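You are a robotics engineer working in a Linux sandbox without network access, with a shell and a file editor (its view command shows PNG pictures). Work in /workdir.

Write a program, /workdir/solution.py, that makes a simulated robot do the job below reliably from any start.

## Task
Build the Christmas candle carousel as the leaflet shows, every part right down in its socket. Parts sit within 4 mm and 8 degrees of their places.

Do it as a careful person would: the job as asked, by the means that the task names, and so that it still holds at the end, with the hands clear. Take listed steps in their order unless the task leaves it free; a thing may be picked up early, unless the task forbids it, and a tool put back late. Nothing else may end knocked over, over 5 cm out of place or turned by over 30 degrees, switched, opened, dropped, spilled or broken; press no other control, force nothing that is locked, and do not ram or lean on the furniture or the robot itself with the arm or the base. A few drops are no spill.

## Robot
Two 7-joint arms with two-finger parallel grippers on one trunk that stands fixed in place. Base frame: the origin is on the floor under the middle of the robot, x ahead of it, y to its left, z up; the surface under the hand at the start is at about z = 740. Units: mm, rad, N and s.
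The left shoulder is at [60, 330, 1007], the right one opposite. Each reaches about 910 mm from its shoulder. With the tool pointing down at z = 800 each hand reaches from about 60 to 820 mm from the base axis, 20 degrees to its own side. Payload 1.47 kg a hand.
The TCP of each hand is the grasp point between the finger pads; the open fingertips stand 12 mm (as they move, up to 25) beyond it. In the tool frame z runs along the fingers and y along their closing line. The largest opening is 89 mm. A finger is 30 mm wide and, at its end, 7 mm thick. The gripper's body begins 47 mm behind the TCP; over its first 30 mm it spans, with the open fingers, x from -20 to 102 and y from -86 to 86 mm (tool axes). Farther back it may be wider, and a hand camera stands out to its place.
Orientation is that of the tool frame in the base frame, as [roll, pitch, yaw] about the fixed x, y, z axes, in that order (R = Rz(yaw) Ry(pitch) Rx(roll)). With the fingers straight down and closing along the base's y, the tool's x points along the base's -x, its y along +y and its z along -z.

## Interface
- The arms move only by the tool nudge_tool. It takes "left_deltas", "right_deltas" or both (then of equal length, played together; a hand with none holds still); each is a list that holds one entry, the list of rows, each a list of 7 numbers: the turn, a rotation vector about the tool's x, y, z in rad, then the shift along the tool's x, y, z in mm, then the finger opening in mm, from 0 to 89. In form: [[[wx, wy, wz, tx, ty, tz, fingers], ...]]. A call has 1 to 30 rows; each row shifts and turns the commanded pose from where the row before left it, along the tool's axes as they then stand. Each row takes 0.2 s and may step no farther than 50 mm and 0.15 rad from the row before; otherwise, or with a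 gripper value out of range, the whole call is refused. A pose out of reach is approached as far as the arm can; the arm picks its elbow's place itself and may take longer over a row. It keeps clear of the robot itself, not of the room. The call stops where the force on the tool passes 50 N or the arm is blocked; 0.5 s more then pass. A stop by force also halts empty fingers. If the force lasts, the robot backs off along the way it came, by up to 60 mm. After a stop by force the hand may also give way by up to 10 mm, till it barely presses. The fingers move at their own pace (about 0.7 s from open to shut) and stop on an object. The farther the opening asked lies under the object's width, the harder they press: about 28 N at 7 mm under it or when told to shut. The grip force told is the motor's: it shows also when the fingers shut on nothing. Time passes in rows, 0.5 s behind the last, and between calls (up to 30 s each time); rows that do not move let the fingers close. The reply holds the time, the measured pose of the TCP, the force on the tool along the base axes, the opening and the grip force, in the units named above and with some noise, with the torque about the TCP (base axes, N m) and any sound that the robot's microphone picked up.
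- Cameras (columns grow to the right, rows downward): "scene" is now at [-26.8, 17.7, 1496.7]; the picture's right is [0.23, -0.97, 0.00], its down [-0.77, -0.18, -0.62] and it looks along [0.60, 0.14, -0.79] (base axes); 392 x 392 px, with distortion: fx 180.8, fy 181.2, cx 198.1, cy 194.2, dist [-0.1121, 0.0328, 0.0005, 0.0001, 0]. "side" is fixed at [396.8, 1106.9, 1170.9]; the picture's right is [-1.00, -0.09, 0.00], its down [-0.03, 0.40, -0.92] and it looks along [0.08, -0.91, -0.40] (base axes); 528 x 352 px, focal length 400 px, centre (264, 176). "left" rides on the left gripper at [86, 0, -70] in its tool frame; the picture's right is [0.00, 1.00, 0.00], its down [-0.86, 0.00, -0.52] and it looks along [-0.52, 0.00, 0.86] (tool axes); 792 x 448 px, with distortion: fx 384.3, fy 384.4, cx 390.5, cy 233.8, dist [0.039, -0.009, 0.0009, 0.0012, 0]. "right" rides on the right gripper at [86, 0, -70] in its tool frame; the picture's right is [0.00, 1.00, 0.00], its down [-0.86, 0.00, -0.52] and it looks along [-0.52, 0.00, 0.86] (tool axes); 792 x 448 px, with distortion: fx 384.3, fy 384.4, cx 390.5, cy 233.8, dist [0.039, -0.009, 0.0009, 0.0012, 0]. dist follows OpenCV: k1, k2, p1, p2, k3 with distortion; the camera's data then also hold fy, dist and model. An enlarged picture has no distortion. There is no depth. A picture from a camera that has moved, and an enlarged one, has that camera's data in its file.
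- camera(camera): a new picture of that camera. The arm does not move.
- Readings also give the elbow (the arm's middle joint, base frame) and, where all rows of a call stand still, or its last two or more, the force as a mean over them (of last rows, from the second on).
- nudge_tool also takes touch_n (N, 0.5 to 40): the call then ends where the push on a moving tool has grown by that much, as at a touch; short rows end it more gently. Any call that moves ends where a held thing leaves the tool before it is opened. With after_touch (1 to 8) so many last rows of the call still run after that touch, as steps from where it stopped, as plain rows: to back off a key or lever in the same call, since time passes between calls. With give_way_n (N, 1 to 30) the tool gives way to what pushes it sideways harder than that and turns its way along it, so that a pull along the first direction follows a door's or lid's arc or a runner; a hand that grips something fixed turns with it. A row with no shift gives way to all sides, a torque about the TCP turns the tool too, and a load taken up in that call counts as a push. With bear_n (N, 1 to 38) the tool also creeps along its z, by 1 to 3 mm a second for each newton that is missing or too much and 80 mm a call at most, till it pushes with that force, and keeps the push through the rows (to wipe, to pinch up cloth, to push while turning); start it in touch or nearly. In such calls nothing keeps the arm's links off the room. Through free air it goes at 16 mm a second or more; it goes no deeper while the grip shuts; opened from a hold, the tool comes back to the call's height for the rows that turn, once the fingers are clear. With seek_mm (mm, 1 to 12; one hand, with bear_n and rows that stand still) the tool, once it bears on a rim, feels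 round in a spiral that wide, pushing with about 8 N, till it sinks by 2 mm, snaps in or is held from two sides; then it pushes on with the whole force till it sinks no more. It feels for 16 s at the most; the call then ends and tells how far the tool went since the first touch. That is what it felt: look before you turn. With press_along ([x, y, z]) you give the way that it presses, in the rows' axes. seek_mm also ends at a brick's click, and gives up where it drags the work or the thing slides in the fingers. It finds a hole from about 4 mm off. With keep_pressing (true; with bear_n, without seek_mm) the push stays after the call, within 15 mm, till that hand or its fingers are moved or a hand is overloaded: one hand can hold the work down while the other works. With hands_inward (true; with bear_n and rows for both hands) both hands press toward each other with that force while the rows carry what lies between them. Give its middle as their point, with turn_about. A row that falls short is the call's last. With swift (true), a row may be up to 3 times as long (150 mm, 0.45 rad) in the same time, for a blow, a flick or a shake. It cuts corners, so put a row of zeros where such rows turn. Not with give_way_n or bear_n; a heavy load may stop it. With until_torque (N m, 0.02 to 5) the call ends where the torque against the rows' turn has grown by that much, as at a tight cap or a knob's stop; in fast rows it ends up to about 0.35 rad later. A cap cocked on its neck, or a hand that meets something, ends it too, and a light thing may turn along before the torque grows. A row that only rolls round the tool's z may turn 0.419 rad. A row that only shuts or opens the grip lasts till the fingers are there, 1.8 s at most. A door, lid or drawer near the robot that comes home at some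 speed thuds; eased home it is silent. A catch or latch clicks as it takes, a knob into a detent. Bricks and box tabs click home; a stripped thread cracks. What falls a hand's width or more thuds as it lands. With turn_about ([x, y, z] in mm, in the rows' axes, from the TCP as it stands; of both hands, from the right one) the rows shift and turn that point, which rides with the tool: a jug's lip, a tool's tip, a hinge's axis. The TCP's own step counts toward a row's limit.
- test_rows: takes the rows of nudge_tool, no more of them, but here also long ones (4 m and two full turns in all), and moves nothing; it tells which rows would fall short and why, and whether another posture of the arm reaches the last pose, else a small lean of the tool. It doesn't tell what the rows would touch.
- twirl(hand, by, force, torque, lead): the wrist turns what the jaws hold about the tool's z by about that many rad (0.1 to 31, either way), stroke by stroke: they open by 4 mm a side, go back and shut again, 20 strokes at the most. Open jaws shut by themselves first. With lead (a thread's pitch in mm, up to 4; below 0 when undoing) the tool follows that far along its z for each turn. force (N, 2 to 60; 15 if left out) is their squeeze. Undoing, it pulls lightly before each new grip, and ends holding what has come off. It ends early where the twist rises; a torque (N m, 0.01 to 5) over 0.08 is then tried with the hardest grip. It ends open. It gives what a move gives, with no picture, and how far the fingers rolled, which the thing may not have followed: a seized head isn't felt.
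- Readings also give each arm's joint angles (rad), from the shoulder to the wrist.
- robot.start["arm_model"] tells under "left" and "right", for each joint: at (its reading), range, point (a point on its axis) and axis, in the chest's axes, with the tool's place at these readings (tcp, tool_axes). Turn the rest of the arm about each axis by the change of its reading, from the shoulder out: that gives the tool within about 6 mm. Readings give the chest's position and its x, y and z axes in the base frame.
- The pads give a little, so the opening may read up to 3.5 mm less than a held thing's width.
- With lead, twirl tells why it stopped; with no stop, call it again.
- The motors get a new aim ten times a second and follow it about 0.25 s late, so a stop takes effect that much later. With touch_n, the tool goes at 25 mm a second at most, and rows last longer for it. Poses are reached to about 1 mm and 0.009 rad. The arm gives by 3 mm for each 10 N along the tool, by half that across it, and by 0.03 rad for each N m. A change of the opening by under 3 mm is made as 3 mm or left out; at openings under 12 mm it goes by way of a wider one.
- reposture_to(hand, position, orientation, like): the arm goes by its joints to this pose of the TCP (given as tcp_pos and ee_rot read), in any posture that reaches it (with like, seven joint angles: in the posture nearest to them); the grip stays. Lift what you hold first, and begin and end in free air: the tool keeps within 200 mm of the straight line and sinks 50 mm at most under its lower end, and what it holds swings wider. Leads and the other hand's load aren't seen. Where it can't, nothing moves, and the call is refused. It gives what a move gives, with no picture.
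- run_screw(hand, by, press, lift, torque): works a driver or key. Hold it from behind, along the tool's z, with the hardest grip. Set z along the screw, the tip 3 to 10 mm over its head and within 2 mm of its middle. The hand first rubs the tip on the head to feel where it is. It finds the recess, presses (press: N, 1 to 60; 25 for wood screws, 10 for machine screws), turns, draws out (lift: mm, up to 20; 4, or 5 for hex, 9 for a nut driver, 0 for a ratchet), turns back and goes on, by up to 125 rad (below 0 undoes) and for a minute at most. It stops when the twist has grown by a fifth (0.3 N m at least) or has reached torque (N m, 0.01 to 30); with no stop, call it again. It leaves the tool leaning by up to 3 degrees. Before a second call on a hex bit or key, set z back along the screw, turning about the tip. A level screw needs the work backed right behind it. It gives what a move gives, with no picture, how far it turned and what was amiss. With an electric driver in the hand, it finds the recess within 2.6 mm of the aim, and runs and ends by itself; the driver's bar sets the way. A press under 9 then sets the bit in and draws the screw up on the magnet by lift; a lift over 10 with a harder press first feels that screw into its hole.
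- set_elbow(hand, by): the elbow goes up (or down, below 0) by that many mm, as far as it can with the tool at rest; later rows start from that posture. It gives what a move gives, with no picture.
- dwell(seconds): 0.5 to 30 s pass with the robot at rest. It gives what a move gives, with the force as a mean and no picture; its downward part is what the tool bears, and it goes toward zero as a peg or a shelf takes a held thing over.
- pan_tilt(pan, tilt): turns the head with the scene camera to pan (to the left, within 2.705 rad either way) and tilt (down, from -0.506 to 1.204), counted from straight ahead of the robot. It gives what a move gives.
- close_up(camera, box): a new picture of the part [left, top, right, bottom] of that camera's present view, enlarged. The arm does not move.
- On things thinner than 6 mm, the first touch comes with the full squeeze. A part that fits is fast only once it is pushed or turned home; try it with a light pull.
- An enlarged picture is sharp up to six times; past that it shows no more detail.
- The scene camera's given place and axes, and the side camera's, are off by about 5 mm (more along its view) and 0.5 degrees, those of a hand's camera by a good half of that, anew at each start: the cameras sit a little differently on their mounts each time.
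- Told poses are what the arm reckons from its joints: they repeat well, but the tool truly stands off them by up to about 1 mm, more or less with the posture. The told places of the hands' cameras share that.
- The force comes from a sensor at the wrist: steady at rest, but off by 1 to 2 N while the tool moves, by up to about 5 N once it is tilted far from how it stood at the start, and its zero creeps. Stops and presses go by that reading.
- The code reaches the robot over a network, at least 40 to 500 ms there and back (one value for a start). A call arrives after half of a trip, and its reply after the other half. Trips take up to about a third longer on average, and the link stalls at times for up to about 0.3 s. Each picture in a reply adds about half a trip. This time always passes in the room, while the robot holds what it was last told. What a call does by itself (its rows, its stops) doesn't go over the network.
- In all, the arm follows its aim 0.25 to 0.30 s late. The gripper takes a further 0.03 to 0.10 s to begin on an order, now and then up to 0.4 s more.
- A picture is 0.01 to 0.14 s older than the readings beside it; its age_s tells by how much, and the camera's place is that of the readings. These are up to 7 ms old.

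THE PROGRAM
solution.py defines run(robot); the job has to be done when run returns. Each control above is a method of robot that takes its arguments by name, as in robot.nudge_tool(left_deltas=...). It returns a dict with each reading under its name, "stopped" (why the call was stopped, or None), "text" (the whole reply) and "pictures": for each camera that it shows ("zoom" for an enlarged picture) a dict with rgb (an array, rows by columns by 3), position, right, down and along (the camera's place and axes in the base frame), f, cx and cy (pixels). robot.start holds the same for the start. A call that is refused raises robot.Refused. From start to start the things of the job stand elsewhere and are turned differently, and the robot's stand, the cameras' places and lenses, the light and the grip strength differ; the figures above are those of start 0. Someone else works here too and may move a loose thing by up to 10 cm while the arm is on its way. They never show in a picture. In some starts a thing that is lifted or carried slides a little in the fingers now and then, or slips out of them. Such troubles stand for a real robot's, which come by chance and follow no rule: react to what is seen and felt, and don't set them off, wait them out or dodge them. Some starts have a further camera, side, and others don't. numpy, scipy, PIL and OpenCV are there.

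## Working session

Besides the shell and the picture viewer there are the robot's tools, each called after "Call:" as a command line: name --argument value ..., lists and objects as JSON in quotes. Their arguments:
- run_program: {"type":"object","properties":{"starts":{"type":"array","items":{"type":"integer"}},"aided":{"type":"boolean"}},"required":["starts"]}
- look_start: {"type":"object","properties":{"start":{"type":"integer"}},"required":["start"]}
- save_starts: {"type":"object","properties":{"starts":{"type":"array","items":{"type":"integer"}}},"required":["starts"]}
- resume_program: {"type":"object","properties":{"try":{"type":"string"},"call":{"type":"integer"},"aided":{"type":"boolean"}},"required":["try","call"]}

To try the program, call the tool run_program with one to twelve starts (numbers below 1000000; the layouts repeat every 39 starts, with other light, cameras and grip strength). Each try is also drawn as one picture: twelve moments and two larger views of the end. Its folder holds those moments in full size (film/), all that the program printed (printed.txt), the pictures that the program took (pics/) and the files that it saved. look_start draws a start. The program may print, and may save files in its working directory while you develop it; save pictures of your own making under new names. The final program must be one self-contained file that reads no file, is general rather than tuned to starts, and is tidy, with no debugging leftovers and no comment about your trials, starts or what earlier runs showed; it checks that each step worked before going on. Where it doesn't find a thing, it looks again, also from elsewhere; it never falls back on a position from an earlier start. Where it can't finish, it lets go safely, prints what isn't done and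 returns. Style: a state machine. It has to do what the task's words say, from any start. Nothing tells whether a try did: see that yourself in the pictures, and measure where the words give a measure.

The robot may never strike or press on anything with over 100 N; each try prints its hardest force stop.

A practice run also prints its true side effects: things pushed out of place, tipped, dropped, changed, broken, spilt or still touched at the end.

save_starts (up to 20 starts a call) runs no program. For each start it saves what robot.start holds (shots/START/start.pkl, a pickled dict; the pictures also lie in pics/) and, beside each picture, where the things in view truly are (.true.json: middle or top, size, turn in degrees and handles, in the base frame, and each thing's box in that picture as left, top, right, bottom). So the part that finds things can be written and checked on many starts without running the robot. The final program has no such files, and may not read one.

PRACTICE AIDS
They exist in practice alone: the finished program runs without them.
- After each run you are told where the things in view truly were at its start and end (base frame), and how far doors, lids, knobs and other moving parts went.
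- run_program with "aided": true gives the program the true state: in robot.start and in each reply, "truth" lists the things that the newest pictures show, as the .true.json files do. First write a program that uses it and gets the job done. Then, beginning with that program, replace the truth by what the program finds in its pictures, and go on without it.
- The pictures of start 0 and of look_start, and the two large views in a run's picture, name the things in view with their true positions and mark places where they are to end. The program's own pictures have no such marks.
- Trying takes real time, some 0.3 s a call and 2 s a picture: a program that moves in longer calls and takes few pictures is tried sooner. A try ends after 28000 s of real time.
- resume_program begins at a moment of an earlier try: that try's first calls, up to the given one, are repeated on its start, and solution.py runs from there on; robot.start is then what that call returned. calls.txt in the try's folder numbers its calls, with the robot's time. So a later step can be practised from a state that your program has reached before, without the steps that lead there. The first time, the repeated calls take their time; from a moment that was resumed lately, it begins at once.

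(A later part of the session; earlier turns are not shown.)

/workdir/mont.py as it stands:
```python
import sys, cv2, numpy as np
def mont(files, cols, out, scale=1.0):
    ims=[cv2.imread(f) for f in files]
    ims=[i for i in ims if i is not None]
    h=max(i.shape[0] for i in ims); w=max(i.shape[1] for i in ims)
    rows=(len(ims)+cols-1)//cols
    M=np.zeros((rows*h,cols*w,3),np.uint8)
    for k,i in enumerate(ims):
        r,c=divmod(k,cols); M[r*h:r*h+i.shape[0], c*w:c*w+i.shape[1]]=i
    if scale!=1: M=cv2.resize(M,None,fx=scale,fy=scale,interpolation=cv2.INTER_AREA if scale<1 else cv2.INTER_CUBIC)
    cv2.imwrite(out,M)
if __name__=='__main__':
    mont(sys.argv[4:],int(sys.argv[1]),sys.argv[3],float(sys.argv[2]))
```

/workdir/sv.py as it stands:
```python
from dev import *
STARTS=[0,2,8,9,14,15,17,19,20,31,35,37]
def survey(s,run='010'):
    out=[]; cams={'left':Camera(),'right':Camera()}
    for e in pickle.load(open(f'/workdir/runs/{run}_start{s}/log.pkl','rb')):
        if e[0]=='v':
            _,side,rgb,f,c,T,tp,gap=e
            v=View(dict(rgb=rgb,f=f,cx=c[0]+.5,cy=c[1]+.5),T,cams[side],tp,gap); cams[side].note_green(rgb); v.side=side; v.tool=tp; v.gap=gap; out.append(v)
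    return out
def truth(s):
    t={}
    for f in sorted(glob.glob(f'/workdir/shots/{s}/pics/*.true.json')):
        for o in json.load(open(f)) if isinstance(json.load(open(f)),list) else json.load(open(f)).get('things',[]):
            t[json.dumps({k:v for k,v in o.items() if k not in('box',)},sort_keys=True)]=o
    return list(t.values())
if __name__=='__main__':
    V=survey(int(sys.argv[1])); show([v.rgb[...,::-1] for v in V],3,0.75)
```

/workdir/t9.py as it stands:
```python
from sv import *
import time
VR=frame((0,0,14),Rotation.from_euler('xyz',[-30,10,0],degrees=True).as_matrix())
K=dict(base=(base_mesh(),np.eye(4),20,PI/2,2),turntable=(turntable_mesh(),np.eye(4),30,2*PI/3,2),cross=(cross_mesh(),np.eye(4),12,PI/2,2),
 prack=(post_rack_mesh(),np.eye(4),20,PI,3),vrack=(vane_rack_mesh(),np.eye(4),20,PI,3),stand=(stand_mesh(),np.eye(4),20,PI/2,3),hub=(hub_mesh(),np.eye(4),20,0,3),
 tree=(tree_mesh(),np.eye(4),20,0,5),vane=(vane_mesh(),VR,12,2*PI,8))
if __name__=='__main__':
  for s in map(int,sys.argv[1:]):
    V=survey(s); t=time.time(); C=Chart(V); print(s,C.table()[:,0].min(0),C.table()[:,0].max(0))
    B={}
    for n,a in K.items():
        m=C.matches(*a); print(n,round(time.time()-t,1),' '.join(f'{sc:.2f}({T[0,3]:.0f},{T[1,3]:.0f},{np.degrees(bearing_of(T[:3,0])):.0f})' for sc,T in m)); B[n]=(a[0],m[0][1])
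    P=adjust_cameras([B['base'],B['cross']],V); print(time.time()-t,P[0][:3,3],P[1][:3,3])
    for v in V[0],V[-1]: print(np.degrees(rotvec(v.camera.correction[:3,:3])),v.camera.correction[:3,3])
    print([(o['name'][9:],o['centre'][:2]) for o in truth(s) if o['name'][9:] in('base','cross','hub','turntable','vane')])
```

```bash
cd /workdir; cat src/f_plan.py; cat off.py
```

```text
# ---------------------------------------------------------------- keeping clear

# The gripper's palm, body, plug, camera bracket and camera, on the side of positive y.
HAND_BOXES = [((-20, 20), (0, 52), (-75, -47)), ((-38, 38), (0, 54), (-150, -75)), ((-56, -30), (0, 18), (-123, -81)),
              ((38, 90), (0, 9), (-125, -88)), ((74, 114), (0, 24), (-102, -64))]
FAR = 30.0
TALLEST = 260.0


def hand_boxes(gap):
    return np.array(finger_boxes(gap)[:5] + HAND_BOXES, np.float32)


def hand_corners(gap):
    corners = np.array([corner for box in hand_boxes(gap) for corner in itertools.product(*box)])
    return np.vstack([corners, corners * [1, -1, 1]])


def carried(poses, points):
    """The points as they lie at each of the poses."""
    return points @ poses[:, :3, :3].transpose(0, 2, 1) + poses[:, None, :3, 3]


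def within(points, low, high):
    return np.logical_and.reduce([(points[:, d] > low[d]) & (points[:, d] < high[d]) for d in range(3)])


def hand_distance(poses, gap, cloud):
    """How near the hand comes to a cloud of points at each pose, up to FAR."""
    boxes, corners = hand_boxes(gap), carried(poses, hand_corners(gap))
    low, high = boxes[..., 0], boxes[..., 1]
    cloud = cloud[within(cloud, corners.min((0, 1)) - FAR, corners.max((0, 1)) + FAR)]
    out = np.full(len(poses), FAR)
    for k, pose in enumerate(poses):
        local = ((cloud - pose[:3, 3]) @ pose[:3, :3]).astype(np.float32)
        local[:, 1] = np.abs(local[:, 1])
        local = local[within(local, low.min(0) - FAR, high.max(0) + FAR)]
        if len(local):
            squares = sum(np.maximum(np.maximum(low[:, d, None] - local[:, d], local[:, d] - high[:, d, None]), 0) ** 2
                          for d in range(3))
            out[k] = min(FAR, np.sqrt(squares.min()))
    return out


def arm_spheres(kinematics, q):
    """Centres and radii of spheres that enclose the arm and its hand; the first two are at the shoulder."""
    R, p, points, axes = kinematics.forward(q)
    shoulder, elbow, wrist = points[:, 1], points[:, 3], points[:, 5]
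    forearm = axes[:, 4] * np.sign(np.sum(axes[:, 4] * (wrist - elbow), 1))[:, None]
    spheres = [(shoulder, 100), (shoulder - 150 * Z, 80), ((shoulder + elbow) / 2, 95), (elbow, 100)]
    spheres += [(wrist - d * forearm, 58) for d in (0, 60, 120, 180, 240)]
    spheres += [(wrist + d * axes[:, 5], 50) for d in (-45, 45)]
    spheres += [(p - d * R[:, :, 2], 46) for d in (175, 225, 265)]
    spheres += [(p + R @ at, radius) for at, radius in (((0, 0, -90), 90), ((90, 0, -85), 40), ((0, 0, -10), 60))]
    return np.stack([centre for centre, _ in spheres], 1), np.array([radius for _, radius in spheres])


class Obstacles:
    """What one arm has to keep clear of: the things on the table, the table, walls behind it and the other arm."""

    def __init__(self, scene, arm, *without):
        self.arm = arm
        self.cloud = scene.cloud(*without)
        self.level = TABLE_Z if scene.things else TABLE_Z + TALLEST
        self.tree = cKDTree(self.cloud)
        self.walls = (scene.table[:, 1].min() - 100, scene.table[:, 1].max() + 100)
        centres, self.other_radii = arm_spheres(arm.other.kinematics, arm.other.joints[None])
        self.other = centres[0]

    def room(self, q):
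        """The room round the arm's links in each posture."""
        centres, radii = arm_spheres(self.arm.kinematics, q)
        apart = np.linalg.norm(centres[:, :, None] - self.other, axis=3) - radii[:, None] - self.other_radii
        own = np.linalg.norm(centres[:, 9:, None] - centres[:, None, :2], axis=3) - radii[9:, None] - radii[:2]
        walls = np.minimum(centres[..., 1] - self.walls[0], self.walls[1] - centres[..., 1]) - radii
        links = centres[:, 2:-3]
        things = np.minimum(self.tree.query(links, distance_upper_bound=100 + FAR)[0], links[..., 2] - self.level)
        return np.minimum.reduce([apart.min((1, 2)) - 20, own.min((1, 2)), walls.min(1), (things - radii[2:-3]).min(1)])

    def hand(self, poses, gap):
        return hand_distance(poses, gap, self.cloud)

    def load(self, poses, points):
        """The room round points that ride with the tool."""
        world = carried(poses, points)
        return np.minimum(self.tree.query(world, distance_upper_bound=FAR)[0], world[..., 2] - TABLE_Z).min(1)


def height_over_table(poses, gap):
    return carried(poses, hand_corners(gap))[..., 2].min(1) - TABLE_Z


# ---------------------------------------------------------------- ways through the air

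def plan_way(obstacles, start, goal, gap, load=None):
    """Tool poses that lead from one posture to another, as low and short as is safe, or None."""
    kinematics = obstacles.arm.kinematics

    def room(q):
        poses = kinematics.poses(q)
        amounts = [obstacles.room(q), obstacles.hand(poses, gap), height_over_table(poses, gap) + TABLE_Z - obstacles.level]
        if load is not None:
            amounts.append(obstacles.load(poses, load))
        return np.minimum.reduce(amounts)

    ends, end_room = kinematics.poses(np.array([start, goal])), room(np.array([start, goal]))
    probes = np.array([(0, 0, 25), (110, 0, -70)] + ([] if load is None else [load[load[:, 2].argmax()]]))

    def is_free(a, b):
        trace = carried(kinematics.poses(np.linspace(a, b, 9)), probes)
        length = np.linalg.norm(np.diff(trace, axis=0), axis=2).sum(0).max()
        q = np.linspace(a, b, int(length / 12) + 3)
        for part in (q[2::5], q):
            away = np.linalg.norm(carried(kinematics.poses(part), probes)[:, None] - carried(ends, probes), axis=3).max(2)
            needed = np.minimum(np.min(0.75 * end_room - 0.5 + 0.12 * away, axis=1), 22)
            if np.any(room(part) < needed):
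                return False
        return True

    def exits(q, pose):
        inward = unit((kinematics.shoulder - pose[:3, 3]) * [1, 1, 0])
        shifts = [up * Z + side for up in (0, 45, 90, 140, 200, 270, 340)
                  for side in (0 * Z, -70 * pose[:3, 2], 60 * inward, 150 * inward) if pose[2, 3] + up < 1200 or up == 0]
        found, reached = kinematics.solve([shifted(pose, shift) for shift in shifts], np.tile(q, (len(shifts), 1)))
        found[0], reached[0] = q, True
        return [(found[k], norm(shifts[k])) for k in np.nonzero(reached)[0] if k == 0 or is_free(q, found[k])]

    if is_free(start, goal):
        corners = [start, goal]
    else:
        pairs = sorted(itertools.product(exits(start, ends[0]), exits(goal, ends[1])),
                       key=lambda pair: np.hypot(pair[0][1], pair[1][1]))
        corners = next(([start, a, b, goal] for (a, _), (b, _) in pairs if is_free(a, b)), None)
        if corners is None:
            return None
    legs = [np.linspace(a, b, int(np.abs(b - a).max() / 0.11) + 2)
            for a, b in zip(corners, corners[1:]) if np.any(a != b)]
    return list(kinematics.poses(np.vstack(legs or [goal]))[1:])


# ---------------------------------------------------------------- grips

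class Grip:
    """Where the tool stands in a part's axes, how wide the part is there, and how poor a hold that is."""

    def __init__(self, pose, width, opening, cost):
        self.pose, self.width, self.opening, self.cost = pose, width, opening, cost


# For each kind: the points to pinch, the camera's azimuths there, the widest that the pads may meet,
# and how much wider the fingers open.
PINCHES = {
    BASE: ([(0, 0, 34)], [0], 16.5, 14),
    TURNTABLE: ([(0, 0, z) for z in (167, 130, 90)], [0], 5, 16),
    TREE: ([(0, 0, z) for z in (15, 22, 28)], [0], 27.5, 10),
    POST: ([(0, 0, z) for z in (113, 67)], [0], 16.5, 12),
    CROSS: ([(*(33 * heading(PI / 4))[:2], 6)], [PI / 4, -3 * PI / 4], 16.5, 12),
    CANDLE: ([(0, 0, z) for z in (56, 45)], [0], 14.5, 11),
    HUB: ([(0, 0, 10)], [0], 56.5, 14),
    VANE: ([(x, 0, 6) for x in (11, 6)], [PI, 0], 8.2, 8)}
LEANS = (-75, -60, -45, -30, -20, -10, 0, 10, 20, 30, 45, 60, 75, 90)


@functools.lru_cache(maxsize=None)
def grips_of(kind):
    """The sound grips on a kind of part, best first."""
    pinches, azimuths, widest, extra = PINCHES[kind]
    points = kind.mesh.surface(2 if kind is BASE else 1)[0]
    coarse = kind.mesh.surface(3)[0]
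    found = []
    for pinch, azimuth, lean, depth in itertools.product(pinches, azimuths, LEANS, (17, 12, 8, 5, 3, 1.5, 0, -3)):
        R = tool_axes(azimuth, np.radians(lean))
        tip = fingertip(widest) - 1.6
        pose = frame(pinch - R[:, 2] * (tip - depth), R)
        x, y, z = apply(inv(pose), points).T
        inset = np.minimum.reduce([14.3 - np.abs(x), tip - z, z - tip + 35])
        between = (inset > 0) & (np.abs(y) < widest / 2 + extra / 2)
        width = 2 * np.abs(y[between]).max(initial=0)
        touch = between & (np.abs(y) > width / 2 - 0.3)
        if (0.8 * widest < width < widest and inset[touch].max() > 2.5
                and hand_distance(pose[None], width + extra, coarse)[0] > 3.4):
            cost = 4 / inset[touch].max() + 8 / (np.hypot(np.ptp(x[touch]), np.ptp(z[touch])) + 3)
            cost += (lean / 40) ** 2 + 0.3 * pinches.index(pinch) + (kind is VANE) * 1.5 * azimuths.index(azimuth)
            found.append(Grip(pose, width, width + extra, cost))
    kept = []
    for grip in sorted(found, key=lambda grip: grip.cost):
        if all(np.abs((grip.pose - other.pose) * [20, 20, 20, 1]).max() > 1.4 for other in kept):
            kept.append(grip)
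    return kept


def makeshift_grips(kind):
    """Grips that do for a short carry: a vane's neck may also be pinched by its edges."""
    grips = list(grips_of(kind))
    for grip, roll in itertools.product(grips_of(kind), np.radians([-15, 15, 30, 45]) if kind is VANE else ()):
        width = 7.9 * np.cos(roll) + 11.65 * abs(np.sin(roll))
        grips.append(Grip(turned(grip.pose, X * roll, 6 * Z), width, width + 8, grip.cost + 1 + 2 * abs(roll)))
    return sorted(grips, key=lambda grip: grip.cost)


def equivalents(kind, pose):
    """The poses that a hand cannot tell from this one."""
    if kind is VANE:
        return [pose]
    if kind is CROSS:
        return [pose @ flat(0, 0, 0, k * PI / 2) for k in range(4)]
    if pose[2, 2] < 0.99:
        pose = pose @ flat(0, 0, 0, bearing_of(pose[2, :3]))
    flips = [np.eye(4), frame((0, 0, 134), rot(Y * PI))] if kind is POST and abs(pose[2, 2]) < 0.9 else [np.eye(4)]
    return [pose @ flip @ flat(0, 0, 0, k * PI / 12) for flip in flips for k in range(24)]


class Stance:
    """A tool pose at a part, and the posture rise mm above it; index tells which of the part's poses it is for."""

    def __init__(self, index, part, tool, above, rise, cost):
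        self.index, self.part, self.tool, self.above, self.rise, self.cost = index, part, tool, above, rise, cost


def stances(obstacles, parts, grip, rise, penalties=0.0, best_only=True):
    """The ways to have this grip on a part in these poses, coming from rise mm above, best first."""
    kinematics = obstacles.arm.kinematics
    tools = np.array(parts) @ grip.pose
    low = height_over_table(tools, grip.width)
    wrist = np.linalg.norm(tools[:, :3, 3] - 247 * tools[:, :3, 2] - kinematics.shoulder, axis=1)
    k = np.nonzero((low > 1.2) & (wrist < 735) & (tools[:, 2, 2] < -0.15))[0]
    if len(k):
        k = k[obstacles.hand(tools[k], grip.opening) > 2.5]
    if len(k) == 0:
        return []
    raised = tools[k] + frame(rise * Z) - np.eye(4)
    q, reached = kinematics.solve(tools[k])
    above, reached_above = kinematics.solve(raised, q, rounds=10)
    cost = np.maximum(kinematics.strain(q), kinematics.strain(above)) + (1.5 / np.maximum(low, 1) + penalties)[k]
    found = []
    for j in sorted(np.nonzero(reached & reached_above)[0], key=lambda j: cost[j]):
        if best_only and found and cost[j] + 0.2 > found[0].cost:
            break
        line = np.linspace(tools[k[j]], raised[j], int(rise / 12) + 2)
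        room = min(obstacles.hand(line, grip.opening).min(), obstacles.room(np.array([q[j], above[j]])).min())
        if room > 2.5:
            found.append(Stance(k[j], parts[k[j]], tools[k[j]], above[j], rise, cost[j] + 8 / room - 8 / FAR))
            found.sort(key=lambda stance: stance.cost)
    return found


class Transfer:
    def __init__(self, thing, arm, grip, pick, place):
        self.thing, self.arm, self.grip, self.pick, self.place = thing, arm, grip, pick, place
        self.cost = grip.cost + pick.cost + place.cost


def plan_transfer(scene, arms, thing, grips, goals, rise, penalties=0.0):
    """The best way for one hand to take a thing and put it in one of the goal poses, or None."""
    best = None
    sources = equivalents(thing.kind, thing.pose)
    obstacles = {arm: Obstacles(scene, arm, thing) for arm in arms}
    for grip, arm in itertools.product(grips, arms):
        if best and best.cost < 1.5 * grip.cost + 0.5 * (best.cost - best.grip.cost) - 0.5 * best.grip.cost:
            break
        for pick in stances(obstacles[arm], sources, grip, 45)[:1]:
            for place in stances(obstacles[arm], goals, grip, rise, penalties)[:1]:
                best = min(filter(None, [best, Transfer(thing, arm, grip, pick, place)]), key=lambda t: t.cost)
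    return best


def free_spots(scene, thing, radius):
    """A grid of places on the table, and the room round a circle of this radius at each."""
    low, high = scene.table.min(0), scene.table.max(0)
    grid = np.array(list(itertools.product(np.arange(low[0], high[0], 12), np.arange(low[1], high[1], 12))))
    room = cKDTree(scene.cloud(thing)[:, :2]).query(grid)[0]
    return grid, np.minimum(room, [scene.on_table(spot) + 15 for spot in grid]) - radius


def distances(arms, spots):
    return [np.linalg.norm(spots - arm.kinematics.shoulder[:2], axis=1) for arm in arms]


def plan_relay(scene, arms, thing, goals, rise, penalties=0.0):
    """Free poses on the table from which a hand could go on to the goals, and the cost of going on."""
    kind = thing.kind
    rest = kind.rests[0][0]
    middle = apply(rest, kind.mesh.middle) * [1, 1, 0]
    grid, room = free_spots(scene, thing, np.linalg.norm((apply(rest, kind.mesh.V) - middle)[:, :2], axis=1).max())
    far = distances(arms, grid)
    merit = np.minimum(room, 45) - 0.25 * sum(np.maximum(0, d - 560) + np.maximum(0, 420 - d) for d in far)
    merit[room < 8] = -np.inf
    spots = []
    while len(spots) < 6 and merit.max() > -np.inf:
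        spots.append(grid[merit.argmax()])
        merit[np.linalg.norm(grid - spots[-1], axis=1) < 90] = -np.inf
    poses = [flat(*spot, TABLE_Z, k * PI / 6) @ frame(-middle) @ rest for spot in spots for k in range(12)]
    costs = np.full(len(poses), np.inf)
    for arm in arms if poses else ():
        obstacles, useful = Obstacles(scene, arm, thing), 0
        for grip in grips_of(kind):
            for place in stances(obstacles, goals, grip, rise, penalties)[:1]:
                picks = stances(obstacles, poses, grip, 45, best_only=False)
                useful += bool(picks)
                for pick in picks:
                    costs[pick.index] = min(costs[pick.index], grip.cost + pick.cost + place.cost)
            if useful == 3:
                break
    if kind.period == 0 and rest[2, 2] > 0.999 or kind in (HUB, TURNTABLE):
        costs = np.repeat(costs.reshape(-1, 12).min(1), 12)
    return [pose for pose, cost in zip(poses, costs) if cost < np.inf], costs[costs < np.inf]


def better_base_poses(scene, arms):
    """Poses of the base that both hands would reach clearly better than where it stands, or none."""
    base = scene.one(BASE)
    grid, room = free_spots(scene, base, 100)
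    spots = np.vstack([base.pose[:2, 3], grid[room > 12]])
    left, right = distances(arms, spots)
    cost = np.maximum(0, np.minimum(left, right) - 550) / 20 + np.maximum(0, left - 570) / 25
    cost += np.clip((right - 600) / 30, 0, 2.5) + np.maximum(0, 450 - np.minimum(left, right)) / 20
    cost[1:] += 2 + 25 / room[room > 12] + np.linalg.norm(spots[1:] - spots[0], axis=1) / 150
    best = cost.argmin()
    if best == 0:
        return []
    nearer = arms[int(right[best] < left[best])].kinematics.shoulder
    return [flat(*spots[best], TABLE_Z, bearing_of(spots[best] - nearer[:2]) + PI / 4 + k * PI / 2) for k in range(4)]


def plan_looks(obstacles, point, distance, gap):
    """Free tool poses from which the camera looks at a point, each with its posture and a cost."""
    arm = obstacles.arm
    tools = []
    for azimuth, lean in itertools.product(np.arange(0, 2 * PI, PI / 8), np.radians([-15, 0, 15, 30, 50])):
        R = tool_axes(azimuth, lean)
        tools.append(frame(point - R @ apply(arm.mount, (0, -0.15 * distance, distance)), R))
    tools = np.array(tools)
    q, reached = arm.kinematics.solve(tools)
    room = np.minimum.reduce([obstacles.room(q), obstacles.hand(tools, gap), height_over_table(tools, gap)])
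    cost = arm.kinematics.strain(q) + 0.2 * np.abs(q - arm.joints).max(1)
    return [(tools[k], q[k], cost[k]) for k in np.nonzero(reached & (room > 20))[0]]
from sv import *
import time
def load(s):
    st=pickle.load(open(f'shots/{s}/start.pkl','rb'))
    class R: start=st
    rd=dict(st); A=[Arm(R,h,rd) for h in('left','right')]; A[0].other,A[1].other=A[1],A[0]
    for a,y in zip(A,(420,-420)): rd[a.side+'_joint angles']=a.kinematics.solve([frame((330,y,1130),tool_axes(0))])[0][0]
    S=Scene(); S.table,th=pickle.load(open(f'tmp/scene{s}.pkl','rb')); kd={k.name:k for k in S.KINDS}
    S.things=[Thing(kd[n],T) for n,T in th]
    return S,A
def desc(p):
    if not p: return '--'
    return f"{p.arm.side[0]}{np.degrees(np.arctan2(p.grip.pose[2,0],-p.grip.pose[2,2])):.0f}:{p.cost:.1f}"
def sim(S,A):
    out=[]; B=S.one(BASE); g=better_base_poses(S,A)
    if g:
        p=plan_transfer(S,A,B,grips_of(BASE),[e for T in g[:1] for e in equivalents(BASE,T)],45); out.append(f"base {desc(p)} by {norm(g[0][:3,3]-B.pose[:3,3]):.0f} -> {[round(d[0]) for d in distances(A,g[0][None,:2,3])]}"); B.pose=g[0]
    for kind,se in SEATS.items():
        r=[]; t0=time.time(); H=S.one(se.holder); left=S.all(kind); free=list(range(len(se.poses))); n=0
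        while left and n<14:
            n+=1
            ks=free if kind is VANE else [max(free,key=lambda k:norm((H.pose@se.poses[k])[:3,3]-A[0].kinematics.shoulder))]
            G=[(k,e) for k in ks for e in equivalents(kind,H.pose@se.poses[k])]; goals=[e for _,e in G]
            p=next(filter(None,(plan_transfer(S,A,th,grips_of(kind),goals,se.depth+25) for th in left)),None)
            if p: r.append(desc(p)); p.thing.pose=p.place.part; left.remove(p.thing); free.remove(G[p.place.index][0]); continue
            for th in left:
                P,c=plan_relay(S,A,th,goals,se.depth+25)
                p=P and plan_transfer(S,A,th,makeshift_grips(kind),[shifted(T,2*Z) for T in P],30,c)
                if p: break
            if not p: r.append(f'FAIL{len(left)}:{[th.pose[:2,3].round().tolist() for th in left]}'); break
            r.append('R'+desc(p)+(f'/{np.degrees(np.arcsin(p.grip.pose[2,1])):.0f}' if kind is VANE else '')); th.pose=shifted(p.place.part,-2*Z)
        out.append(f"{kind.name[:4]} "+' '.join(r)+f' ({time.time()-t0:.0f}s)')
    return ' | '.join(out)
if __name__=='__main__':
  for s in map(int,sys.argv[1:]):
    S,A=load(s); b=S.one(BASE).pose[:3,3]
    print(s,[round(norm((b-a.kinematics.shoulder)[:2])) for a in A],sim(S,A),flush=True)
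```

View /workdir/start0/pics/000_scene.png

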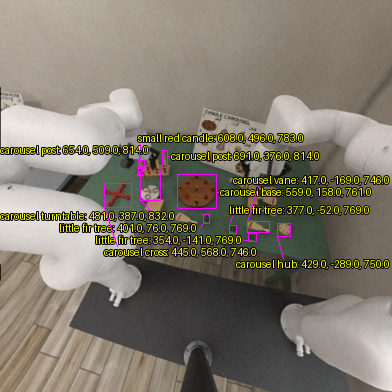

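View /workdir/start0/pics/000_side.png

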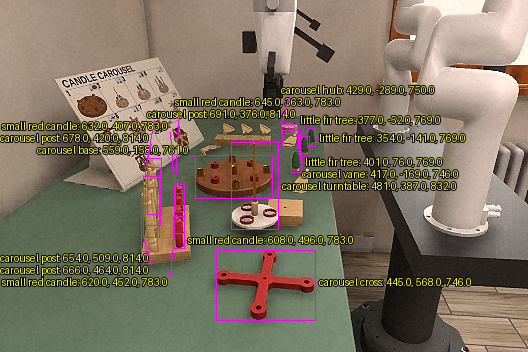

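```bash
cd /workdir; cat dev.py sv.py t15.py x2.py; cat shots/0/pics/*scene.true.json | head -c 3500; ls runs; ls runs/010_start0 runs/010_start0/pics | head -50
```

```text
import glob,pickle,json,sys,os
for _f in sorted(glob.glob('/workdir/src/*.py')):
    if os.path.basename(_f)[0] in os.environ.get('SRC','abcdefghijklmnopqrstuvwxyz'):
        exec(compile(open(_f).read(),_f,'exec'))
DBG=int(os.environ.get('DBG',0))
from mont import mont
np.set_printoptions(precision=2,suppress=True,linewidth=200)
def camT(c):
    R=np.array([c['right'],c['down'],c['along']],float).T; u,_,v=np.linalg.svd(R)
    return frame(c['position'],u@v)
def toolT(st,h): return frame(st[h+'_tcp_pos'],Rotation.from_euler('xyz',st[h+'_ee_rot']).as_matrix())
def overlay(view,bodies,scale=1,found=True):
    im=cv2.resize(view.rgb[...,::-1],None,fx=scale,fy=scale,interpolation=cv2.INTER_CUBIC)
    for k,(m,T) in enumerate(bodies):
        _,_,p,d=contour(view,m,T,[b for j,b in enumerate(bodies) if j!=k],count=700)
        if not len(p): continue
        uv=view.project(apply(T,p))
        for u in uv: 
            x,y=np.round((u+.5)*scale-.5).astype(int); im[y,x]=(255,255,0)
    return im
def show(ims,cols,scale=1,out='/workdir/tmp/m.png'):
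    fs=[]
    for k,im in enumerate(ims): cv2.imwrite(f'/workdir/tmp/r{k}.png',im); fs.append(f'/workdir/tmp/r{k}.png')
    mont(fs,cols,out,scale)
from dev import *
STARTS=[0,2,8,9,14,15,17,19,20,31,35,37]
def survey(s,run='010'):
    out=[]; cams={'left':Camera(),'right':Camera()}
    for e in pickle.load(open(f'/workdir/runs/{run}_start{s}/log.pkl','rb')):
        if e[0]=='v':
            _,side,rgb,f,c,T,tp,gap=e
            v=View(dict(rgb=rgb,f=f,cx=c[0]+.5,cy=c[1]+.5),T,cams[side],tp,gap); cams[side].note_green(rgb); v.side=side; v.tool=tp; v.gap=gap; out.append(v)
    return out
def truth(s):
    t={}
    for f in sorted(glob.glob(f'/workdir/shots/{s}/pics/*.true.json')):
        for o in json.load(open(f)) if isinstance(json.load(open(f)),list) else json.load(open(f)).get('things',[]):
            t[json.dumps({k:v for k,v in o.items() if k not in('box',)},sort_keys=True)]=o
    return list(t.values())
if __name__=='__main__':
    V=survey(int(sys.argv[1])); show([v.rgb[...,::-1] for v in V],3,0.75)
from sv import *
import time
corr=pickle.load(open('tmp/corr.pkl','rb'))
for s in map(int,sys.argv[1:]):
    V=survey(s); V[0].camera.correction,V[-1].camera.correction=corr[s]; t=time.time()
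    S=Scene(); S.table=Chart(V).table(); S.search(V)
    err=[]
    for o in truth(s):
        k=[k for k in S.KINDS if k.name==o['name'].split()[-1]][0]
        d=min([norm(t.middle-o['centre']) for t in S.all(k)] or [999])
        if d>3: err.append((k.name,round(d,1)))
    tt=S.one(TURNTABLE)
    print(s,'missing',[(k.name,k.count-len(S.all(k))) for k in S.missing()],round(time.time()-t,1),err,tt and (tt.pose[:3,3].round(1),round(np.degrees(angle_between(tt.pose[:3,2],Z)),1)))
    pickle.dump((S.table,[(t.kind.name,t.pose) for t in S.things]),open(f'tmp/scene{s}.pkl','wb'))
show([overlay(v,S.bodies()) for v in (V[0],V[1],V[3],V[5],V[6],V[8])],2,1)
import pickle
SURVEY={'left':[(430,470,0,90),(720,450,0,90),(560,480,100,80),(580,170,-90,90),(560,170,0,70)],
        'right':[(430,-330,0,90),(740,-300,0,90),(560,-380,-100,80),(600,-60,90,90),(560,-60,0,70)]}
def run(robot):
    rd=dict(robot.start); arms={s:Arm(robot,s,rd) for s in ('left','right')}; log=[]
    def go(a,T):
        q,ok=a.kinematics.solve([T]); q0=a.joints; n=int(np.abs(q[0]-q0).max()/0.25)+2
        R,p,_,_=a.kinematics.forward(np.linspace(q0,q[0],n)[1:-1])
        st=a.move(*[frame(pp,RR) for pp,RR in zip(p,R)],T,opening=14,step=48,turn=0.145)
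        if st or not ok[0] or a.off(T)[0]>2: print('BAD',a.side,st,ok,a.off(T),a.joints)
        log.append(('q',a.side,q[0],a.joints))
    def park(a): go(a,frame([330,420 if a.side=='left' else -420,1130],tool_axes(0)))
    for a in arms.values():
        a.move(shifted(a.pose,Z*max(0,1080-a.pose[2,3]))); park(a)
    for s,a in arms.items():
        for x,y,az,pitch in SURVEY[s]:
            R=tool_axes(np.radians(az),np.radians(pitch-58.8)); go(a,frame(np.array([x,y,1180])-R@a.mount[:3,3],R))
            v=a.photo(); log.append(('v',s,v.rgb,v.f,v.centre,v.T,a.pose,a.gap))
        park(a)
    pickle.dump(log,open('log.pkl','wb'))
{"time_s": 0.0, "things": [{"name": "carousel base", "centre": [559.0, 158.0, 761.0], "size": [200.0, 200.0, 42.0], "yaw": -78.0, "tilt": 0, "foot_top_z": [740.0, 782.0], "box": [177, 174, 216, 208]}, {"name": "carousel post", "centre": [654.0, 509.0, 814.0], "size": [16.0, 16.0, 134.0], "yaw": -74.0, "tilt": 0, "foot_top_z": [747.0, 881.0], "box": [139, 160, 144, 168]}, {"name": "small red candle", "centre": [608.0, 496.0, 783.0], "size": [14.0, 14.0, 77.0], "yaw": -74.0, "tilt": 0, "foot_top_z": [745.0, 822.0], "box": [138, 165, 142, 175]}, {"name": "carousel post", "centre": [666.0, 464.0, 814.0], "size": [16.0, 16.0, 134.0], "yaw": -74.0, "tilt": 0, "foot_top_z": [747.0, 881.0]}, {"name": "small red candle", "centre": [620.0, 452.0, 783.0], "size": [14.0, 14.0, 77.0], "yaw": -74.0, "tilt": 0, "foot_top_z": [745.0, 822.0]}, {"name": "carousel post", "centre": [678.0, 420.0, 814.0], "size": [16.0, 16.0, 134.0], "yaw": -74.0, "tilt": 0, "foot_top_z": [747.0, 881.0]}, {"name": "small red candle", "centre": [632.0, 407.0, 783.0], "size": [14.0, 14.0, 77.0], "yaw": -74.0, "tilt": 0, "foot_top_z": [745.0, 822.0]}, {"name": "carousel post", "centre":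 [691.0, 376.0, 814.0], "size": [16.0, 16.0, 134.0], "yaw": -74.0, "tilt": 0, "foot_top_z": [747.0, 881.0], "box": [162, 150, 167, 167]}, {"name": "small red candle", "centre": [645.0, 363.0, 783.0], "size": [14.0, 14.0, 77.0], "yaw": -74.0, "tilt": 0, "foot_top_z": [745.0, 822.0]}, {"name": "carousel turntable", "centre": [481.0, 387.0, 832.0], "size": [96.0, 96.0, 185.0], "yaw": 96.0, "tilt": 0, "foot_top_z": [740.0, 925.0], "box": [140, 171, 160, 200]}, {"name": "little fir tree", "centre": [354.0, -141.0, 769.0], "size": [27.0, 27.0, 59.0], "yaw": -85.0, "tilt": 0, "foot_top_z": [740.0, 799.0], "box": [248, 233, 256, 241]}, {"name": "little fir tree", "centre": [401.0, 76.0, 769.0], "size": [27.0, 27.0, 59.0], "yaw": -96.0, "tilt": 0, "foot_top_z": [740.0, 799.0], "box": [203, 214, 209, 223]}, {"name": "little fir tree", "centre": [377.0, -52.0, 769.0], "size": [27.0, 27.0, 59.0], "yaw": 57.0, "tilt": 0, "foot_top_z": [740.0, 799.0], "box": [229, 225, 236, 233]}, {"name": "carousel cross", "centre": [445.0, 568.0, 746.0], "size": [123.0, 123.0, 12.0], "yaw": -48.0, "tilt": 0, "foot_top_z": [740.0, 752.0], "box": [104, 183, 131, 207]}, {"name": "carousel hub", "centre": [429.0, -289.0, 750.0], "size": [56.0, 56.0, 20.0], "yaw": 32.0, "tilt": 0, "foot_top_z": [740.0, 760.0], "box": [277, 223, 290, 236]}, {"name": "carousel vane", "centre": [417.0, -169.0, 746.0], "size": [104.0, 39.0, 31.0], "yaw": 73.0, "tilt": 31, "foot_top_z": [714.0, 778.0], "box": [247, 221, 269, 232]}]}003_start0
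004_start0
005_start0
006_start0
007_start0
008_start0
009_start0
010_start0
010_start14
010_start15
010_start17
010_start19
010_start2
010_start20
010_start31
010_start35
010_start37
010_start8
010_start9
runs/010_start0:
calls.txt
film
film.png
log.pkl
pics
printed.txt
solution.py

runs/010_start0/pics:
000_left.json
000_left.png
000_right.json
000_right.png
000_scene.json
000_scene.png
000_side.json
000_side.png
008_zoom.json
008_zoom.png
011_zoom.json
011_zoom.png
014_zoom.json
014_zoom.png
017_zoom.json
017_zoom.png
020_zoom.json
020_zoom.png
024_zoom.json
024_zoom.png
026_zoom.json
026_zoom.png
029_zoom.json
029_zoom.png
032_zoom.json
032_zoom.png
035_zoom.json
035_zoom.png
```

```bash
cd /workdir; grep -l adjust_cameras t*.py; cat t14.py; echo ----; cat t16.py | head -30; echo ----; cat runs/010_start0/calls.txt | head -12; cat runs/009_start0/printed.txt | tail -40 | cut -c1-220; cat mont.py rot.py pm.py
```

```text
t12.py
t9.py
from sv import *
st=pickle.load(open('shots/0/start.pkl','rb')); V=survey(0)
V[0].camera.correction,V[-1].camera.correction=pickle.load(open('tmp/corr.pkl','rb'))[0]
Rr=V[6].on_level((263,261),742); Rb=V[6].on_level((309,97),742); Ll=V[2].on_level((562,384),742); Lb=V[2].on_level((694,442),742)
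print(Rr,Rb,Ll,Lb,norm(Rr-Ll),norm(Rr-Rb),norm(Ll-Lb))
p=st['pictures']['side']; T=camT(p); u=unit(Ll-Rr); back=unit(Lb-Ll)
def hit(uv,P,n,T,f,c):
    r=T[:3,:3]@np.r_[(np.array(uv)-c)/f,1]; return T[:3,3]+r*((P-T[:3,3])@n)/(r@n)
for uv in((59,81),(60+165/2.6,60+343/2.6)):
    X_=hit(uv,Ll,u,T,p['f'],[p['cx'],p['cy']]); print((X_-Ll)@back,X_[2]-740)
X_=hit((169,0),Rr,u,V[6].T,V[6].f,V[6].centre); print((X_-Rr)@back,X_[2]-740)
----
from dev import *
import time
for k in PINCHES:
    t=time.time(); G=grips_of(k); print(k.name,len(G),round(time.time()-t,1),[(round(np.degrees(np.arctan2(-g.pose[2,0],-g.pose[2,2])*-1)),apply(g.pose,(0,0,fingertip(g.width)))[[0,2]].round().tolist(),round(g.width,1),round(g.cost,1)) for g in G[:5]])
st=pickle.load(open('shots/0/start.pkl','rb'))
class R: start=st
a=Arm(R,'right',dict(st)); k=a.kinematics
for x in (250,300,400,500,600,700,740,770,780):
    q,ok=k.solve([frame((x,-330,770),tool_axes(0))]); print(x,q[0],ok,k.strain(q))
----
1 1.1 s nudge_tool
2 7.3 s nudge_tool
3 8.6 s nudge_tool
4 15.5 s nudge_tool
5 17.6 s nudge_tool
6 18.0 s close_up
7 21.4 s nudge_tool
8 21.8 s close_up
9 27.3 s nudge_tool
10 27.7 s close_up
11 34.4 s nudge_tool
12 34.7 s close_up
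right [ True] [[ 0.23 -0.43 -0.    2.08  0.    1.5  -0.07]] [ 0.2  -0.43  0.02  2.08  0.01  1.49 -0.08] [0.361 0.004]
left [ True] [[ 0.32 -0.23  0.    2.05 -0.    1.33  0.32]] [ 0.3  -0.23  0.02  2.04  0.    1.33  0.32] [0.374 0.004]
right [ True] [[ 0.3  -0.27 -0.04  2.12  1.07  1.21  1.45]] [ 0.26 -0.26 -0.01  2.12  1.08  1.22  1.45] [0.235 0.003]
post 15.6 [ 0.1 -0.2  0.3]
[ 0.1 -0.3 -0.3] 15.6
[ 0.2 -0.4 -0.3] 15.6
None [ 0.  -0.1  0. ]
candle 1.2 [-0.2  0.1  5.5]
[ 0.  -0.2 -0.1] 0.8
stopped in row 4 (left hand): the force on the tool changed by as much as was asked; the commanded pose now lies on the row's line, as far along as the tool got [ 0.4  0.8 25.9]
tt 4.8 [-0.4 -0.2 -0.2]
[-0.1 -0.2 -0.6] 4.8
[-0.3 -0.3 -0.7] 4.8
None [ 0.5 -0.8 -0.4]
tree 0.0 [ 0.  -0.4  0. ]
[-0.4 -0.7  0. ] 0.0
stopped in row 3 (left hand): the force on the tool changed by as much as was asked (hand on the other arm); the commanded pose now lies on the row's line, as far along as the tool got [ 4.3 -7.6 47.9]
cross 16.0 [-0.1 -0.4  0.4]
[ 0.  -0.4 -0.5] 16.0
stopped in row 8 (left hand): the force on the tool changed by as much as was asked; the commanded pose now lies on the row's line, as far along as the tool got [-0.05888604 -0.22992131  5.        ]
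import sys, cv2, numpy as np
def mont(files, cols, out, scale=1.0):
    ims=[cv2.imread(f) for f in files]
    ims=[i for i in ims if i is not None]
    h=max(i.shape[0] for i in ims); w=max(i.shape[1] for i in ims)
    rows=(len(ims)+cols-1)//cols
    M=np.zeros((rows*h,cols*w,3),np.uint8)
    for k,i in enumerate(ims):
        r,c=divmod(k,cols); M[r*h:r*h+i.shape[0], c*w:c*w+i.shape[1]]=i
    if scale!=1: M=cv2.resize(M,None,fx=scale,fy=scale,interpolation=cv2.INTER_AREA if scale<1 else cv2.INTER_CUBIC)
    cv2.imwrite(out,M)
if __name__=='__main__':
    mont(sys.argv[4:],int(sys.argv[1]),sys.argv[3],float(sys.argv[2]))
import sys,cv2,glob,os
from mont import mont
d=sys.argv[1]; sel=[int(a) for a in sys.argv[4:]]
fs=[f for f in sorted(glob.glob(d+'/pics/*.png')) if not os.path.basename(f).startswith('000')]
if sel: fs=[f for f in fs if int(os.path.basename(f).split('_')[0]) in sel]
o=[]
for k,f in enumerate(fs):
    im=cv2.rotate(cv2.imread(f),cv2.ROTATE_180); cv2.putText(im,os.path.basename(f),(5,18),0,0.55,(0,255,255),2); cv2.imwrite(f'tmp/r{k}.png',im); o.append(f'tmp/r{k}.png')
mont(o,int(sys.argv[2]),'tmp/m.png',float(sys.argv[3]))
from dev import *
def base(p):
    P=[lathe([(0,0),(100,0),(100,p['h']-p['ch']),(100-p['cr'],p['h']),(0,p['h'])],0,n=64)]
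    P.append(lathe([(8,p['h']),(8,42),(p['b1'],42),(p['b2'],42-p['b3']),(p['b2'],25)],1,n=24))
    for a in ring_of(p['sr'],4,PI/4):
        P.append(lathe([(p['so'],p['h']),(p['so'],p['sh']-p['sc']),(p['so']-p['sc'],p['sh']),(p['s1'],p['sh']),(p['s2'],p['sh']-p['s3']),(p['s2'],20)],2,a,n=24))
    for a in ring_of(p['kr'],4):
        P.append(lathe([(p['kf'],p['h']),(p['kf'],p['h']+p['kt']),(p['ko'],p['h']+p['kt']),(p['ko'],p['kh']),(p['k1'],p['kh']),(p['k2'],p['kh']-p['k3']),(p['k2'],20)],1,a,n=24))
    return Mesh(*P)
base0=dict(h=18,ch=3,cr=3,b1=4,b2=2.7,b3=1.3,sr=70,so=11.5,sh=32,sc=1.5,s1=5.3,s2=4.3,s3=1,kr=86,kf=13.5,kt=1,ko=10,kh=35,k1=8.5,k2=7.5,k3=1)
def parfit(make,p,views,poses,spread,fixed=(),iters=5,reach=(2.5,1.5,1,.6,.4,.3),others=(),each=True,sig=1.0):
    """views: list; poses: list of pose per view (each refit w/ prior) """
    p=dict(p); keys=[k for k in p if k not in fixed]; p0=dict(p); poses=list(poses); exp=list(poses)
    for it,rc in enumerate(reach):
        m=make(p); dV=[(make({**p,k:p[k]+0.01}).V-m.V)/0.01 for k in keys]
        nb=len(views) if each else 1
        n=len(keys)+6*nb; rows=[]
        for j,v in enumerate(views):
            T=poses[j]; e,t,pts,d=contour(v,m,T,others,count=900)
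            uv,nn=edge_normals(v,T,pts,d); px=max(rc*v.scale_at(apply(T,m.middle)),2.5)
            f,c=find_edges(v,uv,nn,px)
            w=apply(T,pts); s=apply(inv(v.T),w); sl=np.c_[nn,-np.sum(nn*s[:,:2]/s[:,2:],1)]*v.f/s[:,2:]@v.T[:3,:3].T
            J=np.zeros((len(e),n)); o=len(keys)+6*(j if each else 0)
            J[:,o:o+6]=np.c_[np.cross(w-apply(T,m.middle),sl),sl]
            for k,D in enumerate(dV): J[:,k]=np.sum(sl*((D[m.E[e,0]]*(1-t[:,None])+D[m.E[e,1]]*t[:,None])@T[:3,:3].T),1)
            rows.append((J,f,c,np.full(len(f),px/3.5)))
        J,f,c,sc=[np.concatenate(x) for x in zip(*rows)]
        pr=np.r_[np.full(len(keys),1/sig**2),np.tile(1/np.array(spread)**2,nb)]
        x0=np.r_[[p0[k]-p[k] for k in keys],np.concatenate([np.r_[rotvec(exp[j][:3,:3]@poses[j][:3,:3].T),apply(exp[j],m.middle)-apply(poses[j],m.middle)] for j in range(nb)])]
        x=np.zeros(n)
        for _ in range(8):
            r=f-J@x; w=c/(1+(r/sc)**2)**2/(2*sc)**2; H=J.T@(J*w[:,None])+np.diag(pr); x=np.linalg.solve(H,J.T@(f*w)+pr*x0)
        for k,key in enumerate(keys): p[key]+=x[k]
        for j in range(len(views)):
            o=len(keys)+6*(j if each else 0); poses[j]=shifted(turned(poses[j],x[o:o+3],apply(poses[j],m.middle)),x[o+3:o+6])
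    sd=np.sqrt(np.diag(np.linalg.inv(H)))
    print(' '.join(f'{k}={p[k]:.2f}({sd[i]:.2f})' for i,k in enumerate(keys)),'| inl',np.mean((np.abs(r)<1.3)&(c>.1)).round(2),'med',np.median(np.abs(r[c>.5])).round(2))
    return p,poses
```

```bash
cd /workdir; cat t12.py; sed -n 1,60p x1.py
```

```text
from t9 import *
res={}
for s in STARTS:
    V=survey(s); C=Chart(V)
    B=[(K[n][0],C.matches(*K[n])[0][1]) for n in('base','cross','hub','vrack')]
    nf=sum(bool(finger_sighting(v)) for v in V)
    P=adjust_cameras(B,V); tr={o['name'][9:]:np.array(o['centre']) for o in truth(s)}
    print(s,nf,*[np.r_[P[i][:2,3]-tr[n][:2],P[i][2,3]-740].round(1) for i,n in enumerate(('base','cross','hub'))],'|',*[v.camera.correction[:3,3].round(1) for v in(V[0],V[-1])])
    res[s]=[V[0].camera.correction,V[-1].camera.correction]
pickle.dump(res,open('tmp/corr.pkl','wb'))
import pickle
def run(robot):
    rd=dict(robot.start); Lf=Arm(robot,'left',rd); Rt=Arm(robot,'right',rd); log=[]
    def rep(a,T):
        q,ok=a.kinematics.solve([T]); a.reposture(T,q[0]); print(a.side,ok,q.round(2),a.joints.round(2),np.round(a.off(T),3))
    def snap(a,pts,tag,other):
        a.rest(); v=a.photo(np.array(pts,float)); log.append((v.rgb,v.f,v.centre,v.T,other.pose,other.gap,tag))
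    def eye(a,pos,az,pitch=0):
        along=heading(az)*np.cos(pitch)-Z*np.sin(pitch); right=np.cross(Z,heading(az)); C=frame(pos,np.c_[right,np.cross(along,right),along]); return C@inv(a.mount)
    rep(Rt,frame([400,-250,1100],tool_axes(0.3)))
    S=np.array([450,200,1050.])
    rep(Lf,frame(S,tool_axes(0)))
    rep(Rt,eye(Rt,[450,-150,1110],PI/2))
    for az in (0,PI/2):
        Lf.move(frame(S,tool_axes(az)))
        for g in ((89,) if az==0 else (89,40,10)):
            Lf.grip(g,5); snap(Rt,[S+[0,0,-40],S+[0,0,200]],'grip',Lf)
    Lf.move(frame(S,tool_axes(0)))
    Rt.move(eye(Rt,[450,-50,960],PI/2))
    def fetch(p,z,az,g,zs,tag,up=1050):
        T=frame([*p,z],tool_axes(az)); H=frame([*p,1080],tool_axes(az))
        Lf.move(H,opening=g); Lf.move(shifted(T,Z*30)); Lf.move(T,step=10); Lf.grip(0,4); print(tag,Lf.gap,Lf.force); Lf.move(shifted(T,Z*30),step=8); Lf.move(H)
        for up,pts in zs:
            Lf.move(frame([450,200,up],tool_axes(0))); snap(Rt,[[450,200,k] for k in pts],tag,Lf); print(Lf.force,Lf.gap)
        Lf.move(H); Lf.move(shifted(T,Z*30)); print(Lf.move(shifted(T,-Z*1),step=4,touch_n=4),Lf.pose[:3,3]-T[:3,3]); Lf.grip(g,4); Lf.move(shifted(T,Z*30),step=10); Lf.move(H)
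    fetch((654.2,509),881,0.28,30,[(1080,(940,1000)),(1020,(930,1000))],'post')
    fetch((608,496),820,0.28+PI/2,30,[(1020,(935,1000))],'candle')
    fetch((481,387),930,0,20,[(1140,(935,1010)),(1180,(980,1050))],'tt')
    fetch((401,76),795,0,45,[(1010,(945,1000))],'tree')
    c=np.array([445,568])+30*heading(np.radians(-3))[:2]
    fetch(c,767,np.radians(-3),35,[(1080,(1010,1110))],'cross')
    pickle.dump(log,open('log.pkl','wb'))
```

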